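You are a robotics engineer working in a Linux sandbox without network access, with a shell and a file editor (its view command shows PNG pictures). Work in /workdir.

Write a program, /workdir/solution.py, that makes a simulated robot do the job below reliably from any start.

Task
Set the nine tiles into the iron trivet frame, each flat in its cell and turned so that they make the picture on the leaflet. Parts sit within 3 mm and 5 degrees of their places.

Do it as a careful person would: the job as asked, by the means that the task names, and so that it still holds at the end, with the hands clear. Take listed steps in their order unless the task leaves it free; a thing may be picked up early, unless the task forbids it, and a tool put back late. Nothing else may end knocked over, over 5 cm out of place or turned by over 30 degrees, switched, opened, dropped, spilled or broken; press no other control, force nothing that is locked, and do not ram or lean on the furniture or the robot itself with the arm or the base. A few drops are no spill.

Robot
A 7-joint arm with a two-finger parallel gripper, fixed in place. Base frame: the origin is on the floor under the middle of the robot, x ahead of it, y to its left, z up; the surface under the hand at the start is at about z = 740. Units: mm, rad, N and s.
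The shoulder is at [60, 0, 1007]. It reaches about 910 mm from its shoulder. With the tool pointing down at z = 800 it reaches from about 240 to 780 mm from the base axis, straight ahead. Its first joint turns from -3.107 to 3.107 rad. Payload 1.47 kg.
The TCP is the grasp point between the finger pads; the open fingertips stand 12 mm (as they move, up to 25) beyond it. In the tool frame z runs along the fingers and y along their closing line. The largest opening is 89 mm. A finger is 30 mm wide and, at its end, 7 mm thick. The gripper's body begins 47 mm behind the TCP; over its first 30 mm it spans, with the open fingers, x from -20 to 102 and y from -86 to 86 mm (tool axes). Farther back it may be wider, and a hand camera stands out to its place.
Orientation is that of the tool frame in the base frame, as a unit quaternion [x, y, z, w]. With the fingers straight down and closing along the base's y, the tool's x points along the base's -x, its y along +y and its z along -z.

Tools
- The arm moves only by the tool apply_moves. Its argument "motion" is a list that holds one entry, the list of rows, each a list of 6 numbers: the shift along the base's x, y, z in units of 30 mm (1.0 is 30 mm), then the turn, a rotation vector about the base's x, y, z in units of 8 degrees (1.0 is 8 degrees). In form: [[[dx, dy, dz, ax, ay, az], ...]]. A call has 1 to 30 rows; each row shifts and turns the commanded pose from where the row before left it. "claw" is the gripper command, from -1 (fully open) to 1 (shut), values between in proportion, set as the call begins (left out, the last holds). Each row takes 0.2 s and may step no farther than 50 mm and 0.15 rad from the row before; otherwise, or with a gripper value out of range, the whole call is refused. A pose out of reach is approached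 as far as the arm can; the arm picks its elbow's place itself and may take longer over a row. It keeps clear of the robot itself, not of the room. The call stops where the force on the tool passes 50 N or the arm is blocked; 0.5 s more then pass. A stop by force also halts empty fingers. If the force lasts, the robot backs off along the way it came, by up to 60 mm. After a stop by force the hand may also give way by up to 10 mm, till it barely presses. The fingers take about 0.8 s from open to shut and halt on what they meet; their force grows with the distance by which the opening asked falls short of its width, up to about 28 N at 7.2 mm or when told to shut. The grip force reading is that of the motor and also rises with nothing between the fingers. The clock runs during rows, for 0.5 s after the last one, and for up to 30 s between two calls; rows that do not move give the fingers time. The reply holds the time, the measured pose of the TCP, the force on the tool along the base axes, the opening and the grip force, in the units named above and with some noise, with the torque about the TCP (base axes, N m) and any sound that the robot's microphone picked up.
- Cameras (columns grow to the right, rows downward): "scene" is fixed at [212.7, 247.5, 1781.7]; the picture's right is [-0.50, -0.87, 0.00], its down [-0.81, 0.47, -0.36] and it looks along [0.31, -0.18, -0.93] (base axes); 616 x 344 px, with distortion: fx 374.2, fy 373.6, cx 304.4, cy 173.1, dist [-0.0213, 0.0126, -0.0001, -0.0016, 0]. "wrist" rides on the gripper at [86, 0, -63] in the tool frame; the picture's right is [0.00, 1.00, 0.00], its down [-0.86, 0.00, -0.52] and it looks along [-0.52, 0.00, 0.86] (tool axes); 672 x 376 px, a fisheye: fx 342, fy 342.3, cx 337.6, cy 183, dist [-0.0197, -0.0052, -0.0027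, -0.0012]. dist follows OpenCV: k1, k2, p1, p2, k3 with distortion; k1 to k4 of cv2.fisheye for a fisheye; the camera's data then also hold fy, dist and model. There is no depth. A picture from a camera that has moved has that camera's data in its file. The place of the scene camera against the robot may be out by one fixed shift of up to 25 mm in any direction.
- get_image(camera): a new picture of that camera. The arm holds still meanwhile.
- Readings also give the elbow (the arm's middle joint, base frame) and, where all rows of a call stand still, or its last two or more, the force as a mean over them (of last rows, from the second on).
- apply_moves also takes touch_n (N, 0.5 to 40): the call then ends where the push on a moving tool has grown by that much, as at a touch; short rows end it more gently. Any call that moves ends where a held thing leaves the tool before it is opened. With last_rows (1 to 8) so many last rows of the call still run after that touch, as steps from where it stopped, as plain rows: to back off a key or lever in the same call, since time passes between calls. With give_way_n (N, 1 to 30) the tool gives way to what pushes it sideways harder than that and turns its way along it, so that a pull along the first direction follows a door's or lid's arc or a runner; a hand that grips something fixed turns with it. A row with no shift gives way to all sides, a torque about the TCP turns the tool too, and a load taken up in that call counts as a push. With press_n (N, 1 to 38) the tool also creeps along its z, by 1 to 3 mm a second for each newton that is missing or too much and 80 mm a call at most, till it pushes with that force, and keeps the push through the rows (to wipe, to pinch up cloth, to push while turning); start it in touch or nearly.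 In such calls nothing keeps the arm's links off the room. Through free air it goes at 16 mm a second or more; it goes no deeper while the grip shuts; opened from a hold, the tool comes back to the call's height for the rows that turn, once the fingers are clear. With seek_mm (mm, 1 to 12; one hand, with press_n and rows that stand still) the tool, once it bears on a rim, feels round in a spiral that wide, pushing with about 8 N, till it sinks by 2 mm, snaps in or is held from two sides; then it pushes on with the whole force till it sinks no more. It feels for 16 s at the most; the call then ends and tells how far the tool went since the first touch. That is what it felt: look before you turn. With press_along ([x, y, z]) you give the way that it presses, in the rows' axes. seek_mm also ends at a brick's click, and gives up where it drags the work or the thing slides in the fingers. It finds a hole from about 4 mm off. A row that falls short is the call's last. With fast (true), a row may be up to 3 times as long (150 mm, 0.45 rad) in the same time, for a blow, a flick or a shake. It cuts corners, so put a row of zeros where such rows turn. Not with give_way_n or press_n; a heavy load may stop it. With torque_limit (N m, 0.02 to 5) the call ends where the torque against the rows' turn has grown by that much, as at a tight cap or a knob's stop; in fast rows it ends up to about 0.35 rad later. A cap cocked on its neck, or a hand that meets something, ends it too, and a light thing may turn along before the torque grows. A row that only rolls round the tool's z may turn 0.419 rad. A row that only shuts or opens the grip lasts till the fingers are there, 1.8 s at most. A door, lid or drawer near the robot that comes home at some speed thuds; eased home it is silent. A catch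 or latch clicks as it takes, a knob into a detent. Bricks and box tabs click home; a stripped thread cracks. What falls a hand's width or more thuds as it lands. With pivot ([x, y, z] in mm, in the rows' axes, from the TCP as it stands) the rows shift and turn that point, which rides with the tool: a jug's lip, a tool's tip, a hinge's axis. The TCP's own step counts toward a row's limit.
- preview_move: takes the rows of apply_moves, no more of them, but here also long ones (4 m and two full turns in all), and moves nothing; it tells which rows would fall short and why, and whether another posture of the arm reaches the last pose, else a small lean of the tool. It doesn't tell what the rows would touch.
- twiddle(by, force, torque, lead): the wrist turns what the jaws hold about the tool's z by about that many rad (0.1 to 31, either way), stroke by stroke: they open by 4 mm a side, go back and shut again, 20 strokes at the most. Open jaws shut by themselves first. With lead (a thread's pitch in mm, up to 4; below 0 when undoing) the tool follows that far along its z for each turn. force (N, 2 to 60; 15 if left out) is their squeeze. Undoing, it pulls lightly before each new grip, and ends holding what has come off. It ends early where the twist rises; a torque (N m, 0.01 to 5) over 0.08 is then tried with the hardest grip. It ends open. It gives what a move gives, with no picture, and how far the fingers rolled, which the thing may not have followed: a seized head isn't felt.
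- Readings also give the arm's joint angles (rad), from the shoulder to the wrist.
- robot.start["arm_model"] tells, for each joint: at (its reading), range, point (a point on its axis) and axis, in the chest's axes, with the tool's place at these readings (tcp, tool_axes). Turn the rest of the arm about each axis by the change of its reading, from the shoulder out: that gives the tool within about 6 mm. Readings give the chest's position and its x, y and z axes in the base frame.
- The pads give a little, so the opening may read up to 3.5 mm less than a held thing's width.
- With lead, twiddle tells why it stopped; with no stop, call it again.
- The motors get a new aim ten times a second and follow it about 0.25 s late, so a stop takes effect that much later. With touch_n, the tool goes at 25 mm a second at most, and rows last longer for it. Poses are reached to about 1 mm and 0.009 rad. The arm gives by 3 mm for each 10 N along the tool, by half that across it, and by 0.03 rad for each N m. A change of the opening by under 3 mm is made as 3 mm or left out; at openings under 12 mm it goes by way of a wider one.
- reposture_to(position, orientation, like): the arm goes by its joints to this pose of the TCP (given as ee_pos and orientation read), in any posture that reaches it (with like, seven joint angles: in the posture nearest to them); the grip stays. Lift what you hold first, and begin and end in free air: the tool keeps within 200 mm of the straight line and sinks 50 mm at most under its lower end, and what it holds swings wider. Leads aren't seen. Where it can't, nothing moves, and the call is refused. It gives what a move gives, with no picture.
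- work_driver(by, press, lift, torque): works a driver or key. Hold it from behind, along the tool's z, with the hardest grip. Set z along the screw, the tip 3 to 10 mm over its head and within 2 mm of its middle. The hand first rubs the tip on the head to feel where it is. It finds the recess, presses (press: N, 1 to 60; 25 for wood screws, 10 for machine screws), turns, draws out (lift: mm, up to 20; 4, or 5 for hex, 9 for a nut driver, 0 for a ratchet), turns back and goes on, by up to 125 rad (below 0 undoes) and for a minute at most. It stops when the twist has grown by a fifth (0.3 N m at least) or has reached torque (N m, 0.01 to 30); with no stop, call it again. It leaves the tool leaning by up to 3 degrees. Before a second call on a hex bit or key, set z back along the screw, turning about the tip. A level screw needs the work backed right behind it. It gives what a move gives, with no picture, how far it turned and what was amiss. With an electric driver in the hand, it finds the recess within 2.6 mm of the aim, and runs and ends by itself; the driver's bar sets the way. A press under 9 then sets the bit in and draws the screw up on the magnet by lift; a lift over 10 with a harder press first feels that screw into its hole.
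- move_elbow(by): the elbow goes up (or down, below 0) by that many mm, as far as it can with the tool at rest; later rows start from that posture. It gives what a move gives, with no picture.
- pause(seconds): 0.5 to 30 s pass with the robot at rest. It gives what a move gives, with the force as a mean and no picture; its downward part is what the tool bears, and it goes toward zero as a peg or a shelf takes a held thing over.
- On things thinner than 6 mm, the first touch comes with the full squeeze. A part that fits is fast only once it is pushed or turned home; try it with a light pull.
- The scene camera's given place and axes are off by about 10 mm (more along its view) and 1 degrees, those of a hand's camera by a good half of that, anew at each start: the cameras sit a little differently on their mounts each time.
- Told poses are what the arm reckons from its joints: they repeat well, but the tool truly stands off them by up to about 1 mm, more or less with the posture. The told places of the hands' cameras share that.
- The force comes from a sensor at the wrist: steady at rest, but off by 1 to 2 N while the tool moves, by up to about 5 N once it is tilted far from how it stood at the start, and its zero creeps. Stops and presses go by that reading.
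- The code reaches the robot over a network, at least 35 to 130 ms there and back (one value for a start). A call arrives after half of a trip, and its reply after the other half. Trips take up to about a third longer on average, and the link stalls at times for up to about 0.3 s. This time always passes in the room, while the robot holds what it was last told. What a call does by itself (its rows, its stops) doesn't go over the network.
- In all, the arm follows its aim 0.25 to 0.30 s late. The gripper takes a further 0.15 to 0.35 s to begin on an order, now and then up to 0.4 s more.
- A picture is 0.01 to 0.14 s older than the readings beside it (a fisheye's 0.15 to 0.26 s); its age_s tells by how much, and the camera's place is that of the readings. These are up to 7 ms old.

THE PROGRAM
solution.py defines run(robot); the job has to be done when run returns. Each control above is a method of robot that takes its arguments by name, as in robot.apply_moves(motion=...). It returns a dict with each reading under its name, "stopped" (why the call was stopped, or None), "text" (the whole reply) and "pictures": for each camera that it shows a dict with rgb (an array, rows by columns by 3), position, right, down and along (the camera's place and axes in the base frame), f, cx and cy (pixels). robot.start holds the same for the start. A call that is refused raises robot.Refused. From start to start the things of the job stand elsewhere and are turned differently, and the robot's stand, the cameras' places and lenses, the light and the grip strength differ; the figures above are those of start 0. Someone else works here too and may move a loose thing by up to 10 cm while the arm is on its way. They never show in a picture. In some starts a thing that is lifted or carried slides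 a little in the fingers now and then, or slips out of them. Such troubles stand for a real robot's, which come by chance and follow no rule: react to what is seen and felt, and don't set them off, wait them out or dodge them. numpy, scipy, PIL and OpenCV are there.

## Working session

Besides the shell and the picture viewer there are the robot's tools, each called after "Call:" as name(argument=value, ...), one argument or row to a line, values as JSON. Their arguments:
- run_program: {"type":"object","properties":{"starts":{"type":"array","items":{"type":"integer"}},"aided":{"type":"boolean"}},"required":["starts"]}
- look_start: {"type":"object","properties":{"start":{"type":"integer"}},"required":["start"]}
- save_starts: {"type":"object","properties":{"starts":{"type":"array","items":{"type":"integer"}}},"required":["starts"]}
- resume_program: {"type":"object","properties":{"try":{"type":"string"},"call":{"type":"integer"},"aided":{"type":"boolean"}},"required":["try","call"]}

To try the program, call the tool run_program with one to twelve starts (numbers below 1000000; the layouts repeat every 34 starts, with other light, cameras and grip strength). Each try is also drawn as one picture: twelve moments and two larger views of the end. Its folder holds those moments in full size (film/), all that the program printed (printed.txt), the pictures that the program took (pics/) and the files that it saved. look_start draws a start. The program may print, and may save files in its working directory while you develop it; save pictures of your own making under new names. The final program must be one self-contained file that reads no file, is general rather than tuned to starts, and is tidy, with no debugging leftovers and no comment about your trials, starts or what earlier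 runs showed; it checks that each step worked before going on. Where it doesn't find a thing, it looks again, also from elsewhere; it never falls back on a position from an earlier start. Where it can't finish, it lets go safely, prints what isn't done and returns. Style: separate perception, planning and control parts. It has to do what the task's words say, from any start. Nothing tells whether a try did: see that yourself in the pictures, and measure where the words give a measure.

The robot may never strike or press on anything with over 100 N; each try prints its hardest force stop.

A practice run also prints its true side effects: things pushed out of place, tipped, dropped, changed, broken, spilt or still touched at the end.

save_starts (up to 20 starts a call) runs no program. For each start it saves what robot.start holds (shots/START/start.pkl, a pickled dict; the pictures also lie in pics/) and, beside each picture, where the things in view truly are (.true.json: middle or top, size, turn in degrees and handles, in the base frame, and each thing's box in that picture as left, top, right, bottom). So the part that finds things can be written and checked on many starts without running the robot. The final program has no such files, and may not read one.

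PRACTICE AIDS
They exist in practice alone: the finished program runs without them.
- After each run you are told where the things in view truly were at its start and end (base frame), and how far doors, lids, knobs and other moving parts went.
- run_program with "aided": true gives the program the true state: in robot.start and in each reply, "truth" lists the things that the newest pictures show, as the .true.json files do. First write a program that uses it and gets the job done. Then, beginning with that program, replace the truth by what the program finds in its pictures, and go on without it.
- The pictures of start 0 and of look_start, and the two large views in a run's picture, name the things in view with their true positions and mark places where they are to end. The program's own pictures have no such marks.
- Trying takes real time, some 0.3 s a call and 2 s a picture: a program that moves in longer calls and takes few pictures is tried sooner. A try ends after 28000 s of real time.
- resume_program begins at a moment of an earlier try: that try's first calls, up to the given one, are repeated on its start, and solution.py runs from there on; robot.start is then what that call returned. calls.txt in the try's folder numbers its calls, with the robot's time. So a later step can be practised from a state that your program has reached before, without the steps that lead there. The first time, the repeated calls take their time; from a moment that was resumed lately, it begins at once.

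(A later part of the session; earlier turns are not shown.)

```bash
cd /workdir && ls -la . parts dev runs && cat parts/0_head.py && cat parts/1_perception.py
```

```text
.:
total 40
drwxr-xr-x  8 agent agent 4096 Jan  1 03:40 .
drwxr-xr-x 22 root  root  4096 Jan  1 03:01 ..
drwxr-xr-x  2 agent agent 4096 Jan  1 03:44 dev
drwxr-xr-x  2 agent agent 4096 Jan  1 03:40 parts
drwxr-xr-x  2 agent agent 4096 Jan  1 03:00 pics
drwxr-xr-x 14 agent agent 4096 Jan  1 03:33 runs
drwxr-xr-x 36 agent agent 4096 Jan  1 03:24 shots
-rw-r--r--  1 agent agent 4538 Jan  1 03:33 solution.py
drwxr-xr-x  3 agent agent 4096 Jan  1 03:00 start0

dev:
total 24752
drwxr-xr-x 2 agent agent    4096 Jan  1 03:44 .
drwxr-xr-x 8 agent agent    4096 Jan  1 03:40 ..
-rw-r--r-- 1 agent agent 1025191 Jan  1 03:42 a.png
-rw-r--r-- 1 agent agent 1806623 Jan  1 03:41 avg.pkl
-rw-r--r-- 1 agent agent    2395 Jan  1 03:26 explib.py
-rw-r--r-- 1 agent agent     585 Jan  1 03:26 kin0.py
-rw-r--r-- 1 agent agent     447 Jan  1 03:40 load.py
-rw-r--r-- 1 agent agent     860 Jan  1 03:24 mont.py
-rw-r--r-- 1 agent agent    1276 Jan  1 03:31 rect.py
-rw-r--r-- 1 agent agent 3928492 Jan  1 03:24 scene0.png
-rw-r--r-- 1 agent agent 3948879 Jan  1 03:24 scene1.png
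-rw-r--r-- 1 agent agent 3168081 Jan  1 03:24 scene2.png
-rw-r--r-- 1 agent agent     598 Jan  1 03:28 sheet.py
-rw-r--r-- 1 agent agent     735 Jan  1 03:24 stat.py
-rw-r--r-- 1 agent agent     376 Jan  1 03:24 stat2.py
-rw-r--r-- 1 agent agent     886 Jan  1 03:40 t1.py
-rw-r--r-- 1 agent agent    2213 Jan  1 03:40 t2.py
-rw-r--r-- 1 agent agent    1772 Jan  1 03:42 t3.py
-rw-r--r-- 1 agent agent    3205 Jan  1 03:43 t4.py
-rw-r--r-- 1 agent agent    1969 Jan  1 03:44 t5.py
-rw-r--r-- 1 agent agent 4052381 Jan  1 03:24 wrist0.png
-rw-r--r-- 1 agent agent 3916218 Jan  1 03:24 wrist1.png
-rw-r--r-- 1 agent agent 3414835 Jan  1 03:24 wrist2.png

parts:
total 24
drwxr-xr-x 2 agent agent  4096 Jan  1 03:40 .
drwxr-xr-x 8 agent agent  4096 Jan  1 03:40 ..
-rw-r--r-- 1 agent agent  2820 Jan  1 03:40 0_head.py
-rw-r--r-- 1 agent agent 11152 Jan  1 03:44 1_perception.py

runs:
total 56
drwxr-xr-x 14 agent agent 4096 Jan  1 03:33 .
drwxr-xr-x  8 agent agent 4096 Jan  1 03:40 ..
drwxr-xr-x  3 agent agent 4096 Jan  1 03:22 002_start1
drwxr-xr-x  4 agent agent 4096 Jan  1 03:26 004_start0
drwxr-xr-x  4 agent agent 4096 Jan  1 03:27 005_start0
drwxr-xr-x  4 agent agent 4096 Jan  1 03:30 006_start0
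drwxr-xr-x  4 agent agent 4096 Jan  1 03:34 007_start0
drwxr-xr-x  4 agent agent 4096 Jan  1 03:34 007_start12
drwxr-xr-x  4 agent agent 4096 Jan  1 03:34 007_start18
drwxr-xr-x  4 agent agent 4096 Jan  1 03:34 007_start23
drwxr-xr-x  4 agent agent 4096 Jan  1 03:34 007_start26
drwxr-xr-x  4 agent agent 4096 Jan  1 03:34 007_start30
drwxr-xr-x  4 agent agent 4096 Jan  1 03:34 007_start5
drwxr-xr-x  4 agent agent 4096 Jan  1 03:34 007_start7
"""Set the nine tiles into the trivet frame so that they make the leaflet's picture.

Parts: geometry, perception, planning, control and the job itself.
Lengths are in mm and angles in rad; a pose is a 4 x 4 matrix in the base frame.
"""
import itertools
from dataclasses import dataclass, field

import cv2
import numpy as np
from scipy.optimize import least_squares
from scipy.spatial.transform import Rotation

# =============================================================================
# Geometry
# =============================================================================

QUARTER = np.pi / 2
TABLE_Z = 740.0

# A tile's pose is that of the middle of its face, z up, x toward a blue border.
TILE_HALF = 25.0
TILE_THICKNESS = 11.0

# The frame's pose is that of its middle at the height of the rim.
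FRAME_HALF = 87.0
FRAME_HEIGHT = 23.0
SCROLL_REACH = 107.0
SCROLL_HALF_WIDTH = 22.0
CELL_PITCH = 54.0
CELL_DEPTH = 5.0

# The leaflet stands like a tent. Its pose is that of the middle of its front foot, x to its back.
LEAFLET_HALF_WIDTH = 210.0
LEAFLET_DEPTH = 193.0
LEAFLET_HEIGHT = 265.0

FULL_OPENING = 88.8
FINGER_HALF_WIDTH = 15.0
FINGER_THICKNESS = 7.0
CAMERA_IN_TOOL = np.array([86.0, 0.0, -63.0])


def make_pose(position, rotation=np.eye(3)):
    pose = np.eye(4)
    pose[:3, :3] = rotation
    pose[:3, 3] = position
    return pose


def turn(rotation_vector):
    return cv2.Rodrigues(np.asarray(rotation_vector, float))[0]


def turn_vector(rotation):
    return Rotation.from_matrix(rotation).as_rotvec()


def flat_pose(x, y, z, yaw=0.0):
    return make_pose([x, y, z], turn([0, 0, yaw]))


def small_pose(step):
    """The pose for a shift and a rotation vector, given as six numbers."""
    return make_pose(step[:3], turn(step[3:6]))


def shifted(pose, shift):
    return make_pose(pose[:3, 3] + shift, pose[:3, :3])


def at_height(pose, z):
    return shifted(pose, [0, 0, z - pose[2, 3]])


def invert(pose):
    return make_pose(-pose[:3, :3].T @ pose[:3, 3], pose[:3, :3].T)


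def transform(pose, points):
    return np.asarray(points) @ pose[:3, :3].T + pose[:3, 3]


def yaw_of(pose):
    return np.arctan2(pose[1, 0], pose[0, 0])


def tilt_of(pose):
    return np.arccos(min(1.0, abs(pose[2, 2])))


def levelled(pose):
    return flat_pose(*pose[:3, 3], yaw_of(pose))


def wrap(angle, period=2 * np.pi):
    return (angle + period / 2) % period - period / 2


def spacing(a, b):
    """The level distance between two poses."""
    return np.linalg.norm(a[:2, 3] - b[:2, 3])


def lattice(*axes):
    return np.array(list(itertools.product(*axes)), float)


def fingertip_reach(opening):
    """How far the fingertips stand beyond the TCP: the fingers swing on an arc."""
    return np.interp(opening, [0, 31, 50, 56, 62, 71, 89], [24.8, 25.2, 23.2, 22.3, 21.3, 19.1, 12.7])


# =============================================================================
# Perception
# =============================================================================

WHITE, NAVY, SKY = (232, 222, 196), (36, 54, 130), (88, 134, 200)
GREEN, RED, AMBER = (52, 116, 50), (190, 58, 30), (236, 160, 24)
PATTERN_HALF = 22.5
PATTERN_STEP = 0.5


def lens(base, tip, half_width):
    """The outline of a pointed leaf."""
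    base, tip = np.array(base, float), np.array(tip, float)
    along = np.linspace(0, 1, 60)[:, None]
    across = (tip - base)[::-1] * [-1, 1] / np.linalg.norm(tip - base)
    spine = base + along * (tip - base)
    bulge = half_width * np.sin(np.pi * along ** 1.24) * across
    return np.vstack([spine + bulge, (spine - bulge)[::-1]])


def compass(count):
    """That many unit vectors, evenly spread."""
    angles = np.linspace(0, 2 * np.pi, count, endpoint=False)
    return np.column_stack([np.cos(angles), np.sin(angles)])


def glaze(kind):
    """The ground colour of a kind of tile and the shapes that are painted on it, in order."""
    border = np.array([[18.6, -30], [30, -30], [30, 30], [18.6, 30]])
    circle = compass(90)
    if kind == "petal":
        side = lens((-27.83, 8.28), (4.93, 18.48), 6.56)
        return WHITE, [(NAVY, border), (SKY, side), (SKY, side * [1, -1]),
                       (NAVY, lens((-28.44, 0), (16.02, 0), 11.43)),
                       (WHITE, lens((-22.08, 0), (4.6, 0), 4.7)),
                       (AMBER, lens((-15.13, 0), (-0.48, 0), 2.06))]
    if kind == "leaf":
        side = lens((-11.58, -24.18), (16.44, -4.43), 5.57)
        return WHITE, [(NAVY, border), (NAVY, border[:, ::-1]), (GREEN, side), (GREEN, side[:, ::-1]),
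                       (GREEN, lens((-24.49, -24.49), (15.08, 15.08), 8.16)),
                       (WHITE, lens((-17.18, -17.18), (8.43, 8.43), 1.41)),
                       (RED, 4.38 * circle - 21.42)]
    rays = [(RED, lens(6.61 * way, 23.87 * way, 3.93)) for way in compass(12)]
    return AMBER, rays + [(WHITE, 9.61 * circle), (NAVY, 6.56 * circle), (AMBER, 2.65 * circle)]


def paint(kind, step):
    """The face of a tile as an image with pixels of that size: columns along x, rows along y."""
    fine, (ground, shapes) = 20, glaze(kind)
    image = np.full((int(2 * PATTERN_HALF * fine),) * 2 + (3,), ground, np.uint8)
    for colour, outline in shapes:
        corners = np.round(((outline + PATTERN_HALF) * fine - 0.5) * 16).astype(np.int32)
        cv2.fillPoly(image, [corners], colour, shift=4)
    size = round(2 * PATTERN_HALF / step)
    return cv2.resize(image.astype(np.float32), (size, size), interpolation=cv2.INTER_AREA)


def plane_grid(half, step):
    """The points of a square image that lies in the plane z = 0."""
    ticks = np.arange(step / 2 - half, half, step)
    x, y = np.meshgrid(ticks, ticks)
    return np.stack([x, y, np.zeros_like(x)], -1)


def blur(image, sigma):
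    return cv2.GaussianBlur(image, (0, 0), sigma, borderType=cv2.BORDER_REFLECT)


KINDS = ("sunflower", "petal", "leaf")
SEARCH_STEP = 3.0
FACE_GRID = plane_grid(PATTERN_HALF, PATTERN_STEP)
FACE_CORNERS = lattice([-18, 18], [-18, 18], [0])
PATTERNS = {kind: paint(kind, PATTERN_STEP) for kind in KINDS}


def contrasts(image):
    """A coarse image with its contrast evened out, so that shade and glare matter little."""
    detail = blur(image, 0.6) - blur(image, 2.5)
    return detail / np.sqrt(blur((detail ** 2).sum(-1), 2.5) + 40)[..., None]


THUMBNAILS = {kind: contrasts(paint(kind, SEARCH_STEP)) for kind in KINDS}


@dataclass(eq=False)
class Tile:
    kind: str
    pose: np.ndarray
    score: float = 0.0

    def corners(self, margin=0.0):
        side = [-TILE_HALF - margin, TILE_HALF + margin]
        return transform(self.pose, lattice(side, side, [-TILE_THICKNESS - margin, margin]))


class View:
    """A picture of the wrist camera, with the tool's pose and the opening at that moment."""

    def __init__(self, picture, tool, opening, mount):
        self.lens = {key: picture[key] for key in ("f", "fy", "cx", "cy", "dist")}
        self.rgb = np.asarray(picture["rgb"], np.float32)
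        axes = np.column_stack([picture["right"], picture["down"], picture["along"]])
        self.told = make_pose(picture["position"], Rotation.from_matrix(axes).as_matrix())
        self.tool, self.opening = tool, opening
        self.set_mount(mount)

    def set_mount(self, mount):
        """Take the camera to sit that far off its told pose, and mark the pixels that show the table."""
        self.pose = self.told @ mount
        rows, columns = np.indices(self.rgb.shape[:2])
        radius = np.hypot(columns - self.lens["cx"], rows - self.lens["cy"])
        self.usable = (radius < 1.01 * self.lens["f"]).astype(np.uint8)
        self.usable[[0, -1]] = self.usable[:, [0, -1]] = 0
        inner, tip = self.opening / 2, fingertip_reach(self.opening)
        for side in (-1, 1):
            finger = lattice([-16, 16], side * np.array([inner, inner + 9]), [tip + 1, tip - 50])
            knuckle = lattice([-16, 18], side * np.array([inner, inner + 20]), [tip - 42, tip - 60])
            self.cover(self.usable, transform(self.tool, finger))
            self.cover(self.usable, transform(self.tool, knuckle))

    def cover(self, mask, corners):
        """Clear the part of the mask where a convex body shows."""
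        pixels = self.project(corners)
        if np.abs(pixels).max() < 1000:
            cv2.fillConvexPoly(mask, cv2.convexHull(np.round(pixels).astype(np.int32)), 0)

    def project(self, points, camera=None):
        x, y, z = np.moveaxis(transform(invert(self.pose if camera is None else camera), points), -1, 0)
        radius = np.hypot(x, y) + 1e-9
        angle = np.minimum(np.arctan2(radius, z), 1.5)
        scale = angle * np.polyval([*self.lens["dist"][::-1], 1], angle ** 2) / radius
        return np.stack([self.lens["f"] * scale * x + self.lens["cx"],
                         self.lens["fy"] * scale * y + self.lens["cy"]], -1)

    def sample(self, points, mask=None):
        """The colours at a two-dimensional array of points, and which of them are in sight."""
        pixels = self.project(points).astype(np.float32)
        colours = cv2.remap(self.rgb, pixels, None, cv2.INTER_LINEAR, borderMode=cv2.BORDER_REPLICATE)
        seen = cv2.remap(self.usable if mask is None else mask, pixels, None, cv2.INTER_NEAREST)
        return colours, seen > 0

    def pixel_size(self, point):
        """How many mm of a level surface one pixel spans at that point."""
        ray = self.pose[:3, 3] - point
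        return np.linalg.norm(ray) ** 1.5 / abs(ray[2]) ** 0.5 / self.lens["f"]


# ---- Tiles ------------------------------------------------------------------

def band_pass(image, sigma):
    """The detail of a face image, without its grain and its light and shade; colour counts less."""
    image = image @ np.float32([[0.30, 0.25, -0.08], [0.59, -0.21, -0.17], [0.11, -0.04, 0.25]])
    return blur(image, sigma / PATTERN_STEP) - blur(image, (3 + 2 * sigma) / PATTERN_STEP)


def fit_tile(view, kind, pose, free, sigmas=(2.0, 1.0, 0.4)):
    """Move a tile's pose till its pattern lies on the picture.

    With `free` all six freedoms are fitted, else only those within the face's plane.
    """
    x, y = FACE_GRID[..., 0], FACE_GRID[..., 1]
    softness = 0.7 * view.pixel_size(pose[:3, 3]) / PATTERN_STEP
    freedoms = list(range(6)) if free else [0, 1, 5]
    score = 0.0
    for sigma in sigmas:
        pattern = band_pass(blur(PATTERNS[kind], softness), sigma)
        for _ in range(8):
            colours, seen = view.sample(transform(pose, FACE_GRID))
            if seen.mean() < 0.6:
                return Tile(kind, pose, 0.0)
            weight = np.clip(2 * blur(seen.astype(np.float32), 3) - 1, 0, 1)[..., None]
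            detail = band_pass(colours, sigma) * weight
            model = pattern * weight
            model = model * np.sqrt((detail ** 2).sum((0, 1)) / (model ** 2).sum((0, 1)))
            overlap, power, energy = (blur((a * b).sum(-1), 4 / PATTERN_STEP) for a, b in
                                      ((detail, model), (model, model), (detail, detail)))
            score = float(np.mean(overlap / np.sqrt(power * energy + 1e-6)))
            model = model * np.maximum(overlap / (power + 1e-6), 0)[..., None]
            slope_y, slope_x = np.gradient((model + detail) / 2, PATTERN_STEP, axis=(0, 1))
            eye = invert(pose)[:3, :3] @ view.pose[:3, 3] + invert(pose)[:3, 3]
            slope_z = (slope_x * (x - eye[0])[..., None] + slope_y * (y - eye[1])[..., None]) / eye[2]
            x3, y3 = x[..., None], y[..., None]
            slopes = np.stack([slope_x, slope_y, slope_z, slope_z * y3, -slope_z * x3,
                               slope_y * x3 - slope_x * y3], -1)
            error = detail - model
            unrest = blur((error ** 2).sum(-1), 2 / PATTERN_STEP)
            trust = (1 / np.sqrt(unrest + np.median(unrest) + 1e-3))[..., None]
            jacobian = (slopes * trust[..., None]).reshape(-1, 6)[:, freedoms]
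            normal = jacobian.T @ jacobian
            step = np.zeros(6)
            step[freedoms] = -np.linalg.solve(normal + np.diag(1e-4 * np.diag(normal) + 1e-6),
                                              jacobian.T @ (error * trust).ravel())
            size = np.abs(step * [1, 1, 1, 25, 25, 25]).max()
            pose = pose @ small_pose(step * min(1.0, 4.0 / (size + 1e-9)))
            if size < 0.05 * sigma:
                break
    return Tile(kind, pose, score)


def guess_tiles(view, middle, half, kinds=KINDS):
    """Likely tiles in a level square round `middle`, by correlation at all turns; the best first."""
    grid = plane_grid(half, SEARCH_STEP)
    guesses = []
    for yaw in np.arange(0, QUARTER - 0.01, QUARTER / 9):
        plane = flat_pose(*middle, yaw)
        colours, seen = view.sample(transform(plane, grid))
        image = contrasts(colours)
        size = len(THUMBNAILS["leaf"])
        in_sight = cv2.matchTemplate(seen.astype(np.float32), np.ones((size, size), np.float32),
                                     cv2.TM_CCORR) > 0.7 * size ** 2
        for kind in kinds:
            for quarters in range(1 if kind == "sunflower" else 4):
                thumbnail = np.ascontiguousarray(np.rot90(THUMBNAILS[kind], -quarters))
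                match = cv2.matchTemplate(image, thumbnail, cv2.TM_CCOEFF_NORMED) * in_sight
                peaks = (match > 0.35) & (match == cv2.dilate(match, np.ones((9, 9))))
                for row, column in zip(*np.nonzero(peaks)):
                    place = grid[row, column, :2] + PATTERN_HALF - SEARCH_STEP / 2
                    guesses.append(Tile(kind, plane @ flat_pose(*place, 0, quarters * QUARTER), match[row, column]))
    return sorted(guesses, key=lambda tile: -tile.score)


def distinct(tiles, apart=25.0):
    """The best tile of each group that stand for the same one."""
    kept = []
    for tile in sorted(tiles, key=lambda tile: -tile.score):
        if all(spacing(tile.pose, other.pose) > apart for other in kept):
            kept.append(tile)
    return kept
```

```bash
cd /workdir && cat dev/explib.py dev/load.py dev/sheet.py && cat solution.py | tail -80
```

```text
import numpy as np, pickle, time
from scipy.spatial.transform import Rotation as Rot
from scipy.optimize import least_squares
d=np.radians
PT=np.array([[60,0,0],[60,0,0],[60,0,293],[112.5,0,293],[35,0,635.5],[35,0,635.5],[-41,0,732.5]],float)+[0,0,1007]
AX=np.array([[0,0,1],[0,1,0]]*3+[[0,0,1]],float)
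def fk(q):
    p=np.array([-41,0,882.3+1007]);R=np.diag([-1.,-1,1])
    for i in range(6,-1,-1):
        r=Rot.from_rotvec(q[i]*AX[i]).as_matrix();p=r@(p-PT[i])+PT[i];R=r@R
    return p,R
def ik(p,R):
    b=np.arctan2(p[1],p[0]-60);psi=np.arctan2(R[1,0],R[0,0])
    q0=np.array([b,.4,0,1.6,0,1.1,(b-psi+np.pi)%(2*np.pi)-np.pi])
    def f(q):
        a,B=fk(q);return np.r_[a-p,200*Rot.from_matrix(B@R.T).as_rotvec(),q[2]]
    return least_squares(f,q0).x
def Rtool(psi, lean=0.0):
    R=np.array([[np.cos(psi),np.sin(psi),0],[np.sin(psi),-np.cos(psi),0],[0,0,-1.]])
    return R@Rot.from_rotvec([0,lean,0]).as_matrix()
class A:
    def __init__(s,robot):
        s.r=robot; s.last=robot.start; s.log=[]
    def pose(s):
        return np.array(s.last['ee_pos'],float),Rot.from_quat(s.last['orientation']).as_matrix()
    def rep(s,tag,p,R):
        p1,R1=s.pose()
        print(tag,np.round(p,1),'err',np.round(p1-p,2),np.round(Rot.from_matrix(R1@R.T).as_rotvec(),4),'q',s.last['joint angles'],s.last['stopped'],'F',s.last['ft_force'],'o',s.last['opening'],s.last['finger_force'],'t',s.last['t'])
    def go(s,p,R,step=45,astep=.14,hold=0,**kw):
        p0,R0=s.pose(); dp=np.array(p,float)-p0; rv=Rot.from_matrix(R@R0.T).as_rotvec()
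        n=max(1,int(np.ceil(max(np.linalg.norm(dp)/step,np.linalg.norm(rv)/astep))))
        row=list(dp/n/30)+list(np.degrees(rv)/n/8)
        s.last=s.r.apply_moves(motion=[[row]*n+[[0]*6]*hold],**kw)
        s.rep('go',p,R)
        return s.last
    def claw(s,c,n=5):
        s.last=s.r.apply_moves(motion=[[[0]*6]*n],claw=c); s.rep('claw %.2f'%c,*s.pose())
    def jump(s,p,R):
        q=ik(np.array(p,float),R)
        s.last=s.r.reposture_to(position=list(map(float,p)),orientation=list(Rot.from_matrix(R).as_quat()),like=list(q))
        print('like',q.round(2));s.rep('jump',p,R)
    def pic(s,cam='wrist'):
        r=s.r.get_image(camera=cam); s.log.append(dict(pic=dict(r['pictures'][cam]),read={k:v for k,v in s.last.items() if k not in('pictures','arm_model')}))
        return r
    def save(s):
        pickle.dump(s.log,open('log.pkl','wb'))
import pickle,glob,sys,time
src=''.join(open(f).read() for f in sorted(glob.glob('/workdir/parts/[0-9]_*.py')))
exec(compile(src,'parts','exec'))
np.set_printoptions(precision=2,suppress=True,linewidth=170)
def mkview(e,mount=np.eye(4)):
    r=e['read']
    return View(e['pic'],make_pose(r['ee_pos'],Rotation.from_quat(r['orientation']).as_matrix()),r['opening'],mount)
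def log(run): return pickle.load(open(f'/workdir/runs/{run}/log.pkl','rb'))
import sys,pickle,numpy as np,cv2
L=pickle.load(open(sys.argv[1]+'/log.pkl','rb'))
idx=[int(x) for x in sys.argv[2].split(',')]; nc=int(sys.argv[3]); sc=float(sys.argv[4]) if len(sys.argv)>4 else 1
ims=[]
for i in idx:
    im=np.zeros((376,672,3),np.uint8); r=L[i]['pic']['rgb'][...,::-1]; im[:r.shape[0],:r.shape[1]]=r
    im=cv2.resize(im,None,fx=sc,fy=sc,interpolation=cv2.INTER_CUBIC)
    cv2.putText(im,str(i),(5,20),0,.7,(0,255,255),2); ims.append(im)
while len(ims)%nc: ims.append(ims[0]*0)
cv2.imwrite('/workdir/dev/a.png',np.vstack([np.hstack(ims[i:i+nc]) for i in range(0,len(ims),nc)]))
        r=Rot.from_rotvec(q[i]*AX[i]).as_matrix();p=r@(p-PT[i])+PT[i];R=r@R
    return p,R
def ik(p,R):
    b=np.arctan2(p[1],p[0]-60);psi=np.arctan2(R[1,0],R[0,0])
    q0=np.array([b,.4,0,1.6,0,1.1,(b-psi+np.pi)%(2*np.pi)-np.pi])
    def f(q):
        a,B=fk(q);return np.r_[a-p,200*Rot.from_matrix(B@R.T).as_rotvec(),q[2]]
    return least_squares(f,q0).x
def Rtool(psi, lean=0.0):
    R=np.array([[np.cos(psi),np.sin(psi),0],[np.sin(psi),-np.cos(psi),0],[0,0,-1.]])
    return R@Rot.from_rotvec([0,lean,0]).as_matrix()
class A:
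    def __init__(s,robot):
        s.r=robot; s.last=robot.start; s.log=[]
    def pose(s):
        return np.array(s.last['ee_pos'],float),Rot.from_quat(s.last['orientation']).as_matrix()
    def rep(s,tag,p,R):
        p1,R1=s.pose()
        print(tag,np.round(p,1),'err',np.round(p1-p,2),np.round(Rot.from_matrix(R1@R.T).as_rotvec(),4),'q',s.last['joint angles'],s.last['stopped'],'F',s.last['ft_force'],'o',s.last['opening'],s.last['finger_force'],'t',s.last['t'])
    def go(s,p,R,step=45,astep=.14,hold=0,**kw):
        p0,R0=s.pose(); dp=np.array(p,float)-p0; rv=Rot.from_matrix(R@R0.T).as_rotvec()
        n=max(1,int(np.ceil(max(np.linalg.norm(dp)/step,np.linalg.norm(rv)/astep))))
        row=list(dp/n/30)+list(np.degrees(rv)/n/8)
        s.last=s.r.apply_moves(motion=[[row]*n+[[0]*6]*hold],**kw)
        s.rep('go',p,R)
        return s.last
    def claw(s,c,n=5):
        s.last=s.r.apply_moves(motion=[[[0]*6]*n],claw=c); s.rep('claw %.2f'%c,*s.pose())
    def jump(s,p,R):
        q=ik(np.array(p,float),R)
        s.last=s.r.reposture_to(position=list(map(float,p)),orientation=list(Rot.from_matrix(R).as_quat()),like=list(q))
        print('like',q.round(2));s.rep('jump',p,R)
    def pic(s,cam='wrist'):
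        r=s.r.get_image(camera=cam); s.log.append(dict(pic=dict(r['pictures'][cam]),read={k:v for k,v in s.last.items() if k not in('pictures','arm_model')}))
        return r
    def save(s):
        pickle.dump(s.log,open('log.pkl','wb'))
class B(A):
    def __init__(s,robot):
        super().__init__(robot); s.cmd=s.pose()
    def go(s,p,R,step=45,astep=.14,hold=0,**kw):
        assert p[2]>768
        p0,R0=s.cmd; dp=np.array(p,float)-p0; rv=Rot.from_matrix(R@R0.T).as_rotvec()
        n=max(1,int(np.ceil(max(np.linalg.norm(dp)/step,np.linalg.norm(rv)/astep))))
        row=list(dp/n/30)+list(np.degrees(rv)/n/8)
        s.last=s.r.apply_moves(motion=[[row]*n+[[0]*6]*hold],**kw)
        s.cmd=(np.array(p,float),R); s.rep('go',p,R)
    def jump(s,p,R):
        super().jump(p,R); s.cmd=(np.array(p,float),R)
def run(robot):
    a=B(robot)
    T=robot.start['truth']
    side=1 if robot.start['ee_pos'][1]>0 else -1
    for i,(x,y) in enumerate([(540,230*side),(590,0),(540,-230*side)]):
        R=Rtool(np.arctan2(y,x-60)*.7,d(30)); p=np.array([x,y,1160])-R@[86,0,-63]
        (a.go if i else a.jump)(p,R); a.pic()
    tiles=[t for t in T if 'tile' in t['name']]
    fr=[t for t in T if 'iron' in t['name']]
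    first=True
    for kind in ['sun','petal','leaf']:
        c=[t for t in tiles if t['name'].startswith(kind)]
        t=min(c,key=lambda t:abs(np.hypot(*t['centre'][:2])-540))
        x,y=t['centre'][:2]
        if not 400<np.hypot(x,y)<700: continue
        b=np.arctan2(y,x-60)
        print('TILE',t['name'],t['centre'],t['yaw'])
        for j,(dp,z,off) in enumerate([(-90,850,40),(-90,790,0),(0,800,-30),(90,790,0),(90,850,40)]):
            R=Rtool(b+d(dp)); p=np.array([x,y,z])+R@[-off,0,0]
            if j==0: a.jump([p[0],p[1],900],R)
            a.go(p,R,hold=1); a.pic(); a.log[-1]['tile']=t
        a.go([x,y,900],R)
    if fr:
        x,y=fr[0]['centre'][:2]
        a.jump([x-50,y,900],Rtool(d(90)))
        for psi,z,dx,dy in [(90,860,0,0),(90,805,-54,54),(90,805,54,-54),(0,805,0,0),(-90,805,54,54),(-90,805,-54,0),(-90,860,0,0)]:
            a.go([x+dx,y+dy,z],Rtool(d(psi)),hold=1); a.pic(); a.log[-1]['frame']=fr[0]
        R=Rtool(d(-90))
        for dx,dy,z in [(0,0,805),(0,0,805),(.5,0,805),(1,0,805),(1,.5,805),(1,1,805),(0,0,805),(0,0,800),(0,0,795),(0,0,790)]:
            a.go([x+dx,y+dy,z],R,step=45 if z==805 else 2.5)
    a.save()
```

```bash
cd /workdir && python dev/sheet.py runs/006_start0 4,5,10,12,14,16 2 1.2 && python -c "
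import pickle
for s in [0,5,12,18,23,26,30]:
    L=pickle.load(open(f'runs/007_start{s}/log.pkl','rb'))
    print(s,len(L),[i for i,e in enumerate(L) if 'frame' in e],[e['frame'] for e in L if 'frame' in e][:1])
"
```

```text
0 20 [13, 14, 15, 16, 17, 18, 19] [{'name': 'iron trivet frame', 'centre': [555.0, 0.0, 751.0], 'size': [213.0, 213.0, 23.0], 'yaw': -90.0, 'tilt': 0, 'foot_top_z': [740.0, 763.0]}]
5 25 [18, 19, 20, 21, 22, 23, 24] [{'name': 'iron trivet frame', 'centre': [555.0, 0.0, 751.0], 'size': [213.0, 213.0, 23.0], 'yaw': -90.0, 'tilt': 0, 'foot_top_z': [740.0, 763.0]}]
12 25 [18, 19, 20, 21, 22, 23, 24] [{'name': 'iron trivet frame', 'centre': [605.0, 0.0, 751.0], 'size': [213.0, 213.0, 23.0], 'yaw': -90.0, 'tilt': 0, 'foot_top_z': [740.0, 763.0]}]
18 25 [18, 19, 20, 21, 22, 23, 24] [{'name': 'iron trivet frame', 'centre': [555.0, 50.0, 751.0], 'size': [213.0, 213.0, 23.0], 'yaw': -90.0, 'tilt': 0, 'foot_top_z': [740.0, 763.0]}]
23 20 [13, 14, 15, 16, 17, 18, 19] [{'name': 'iron trivet frame', 'centre': [705.0, -100.0, 751.0], 'size': [213.0, 213.0, 23.0], 'yaw': -90.0, 'tilt': 0, 'foot_top_z': [740.0, 763.0]}]
26 20 [13, 14, 15, 16, 17, 18, 19] [{'name': 'iron trivet frame', 'centre': [705.0, -50.0, 751.0], 'size': [213.0, 213.0, 23.0], 'yaw': -90.0, 'tilt': 0, 'foot_top_z': [740.0, 763.0]}]
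30 25 [18, 19, 20, 21, 22, 23, 24] [{'name': 'iron trivet frame', 'centre': [655.0, 50.0, 751.0], 'size': [213.0, 213.0, 23.0], 'yaw': -90.0, 'tilt': 0, 'foot_top_z': [740.0, 763.0]}]
```

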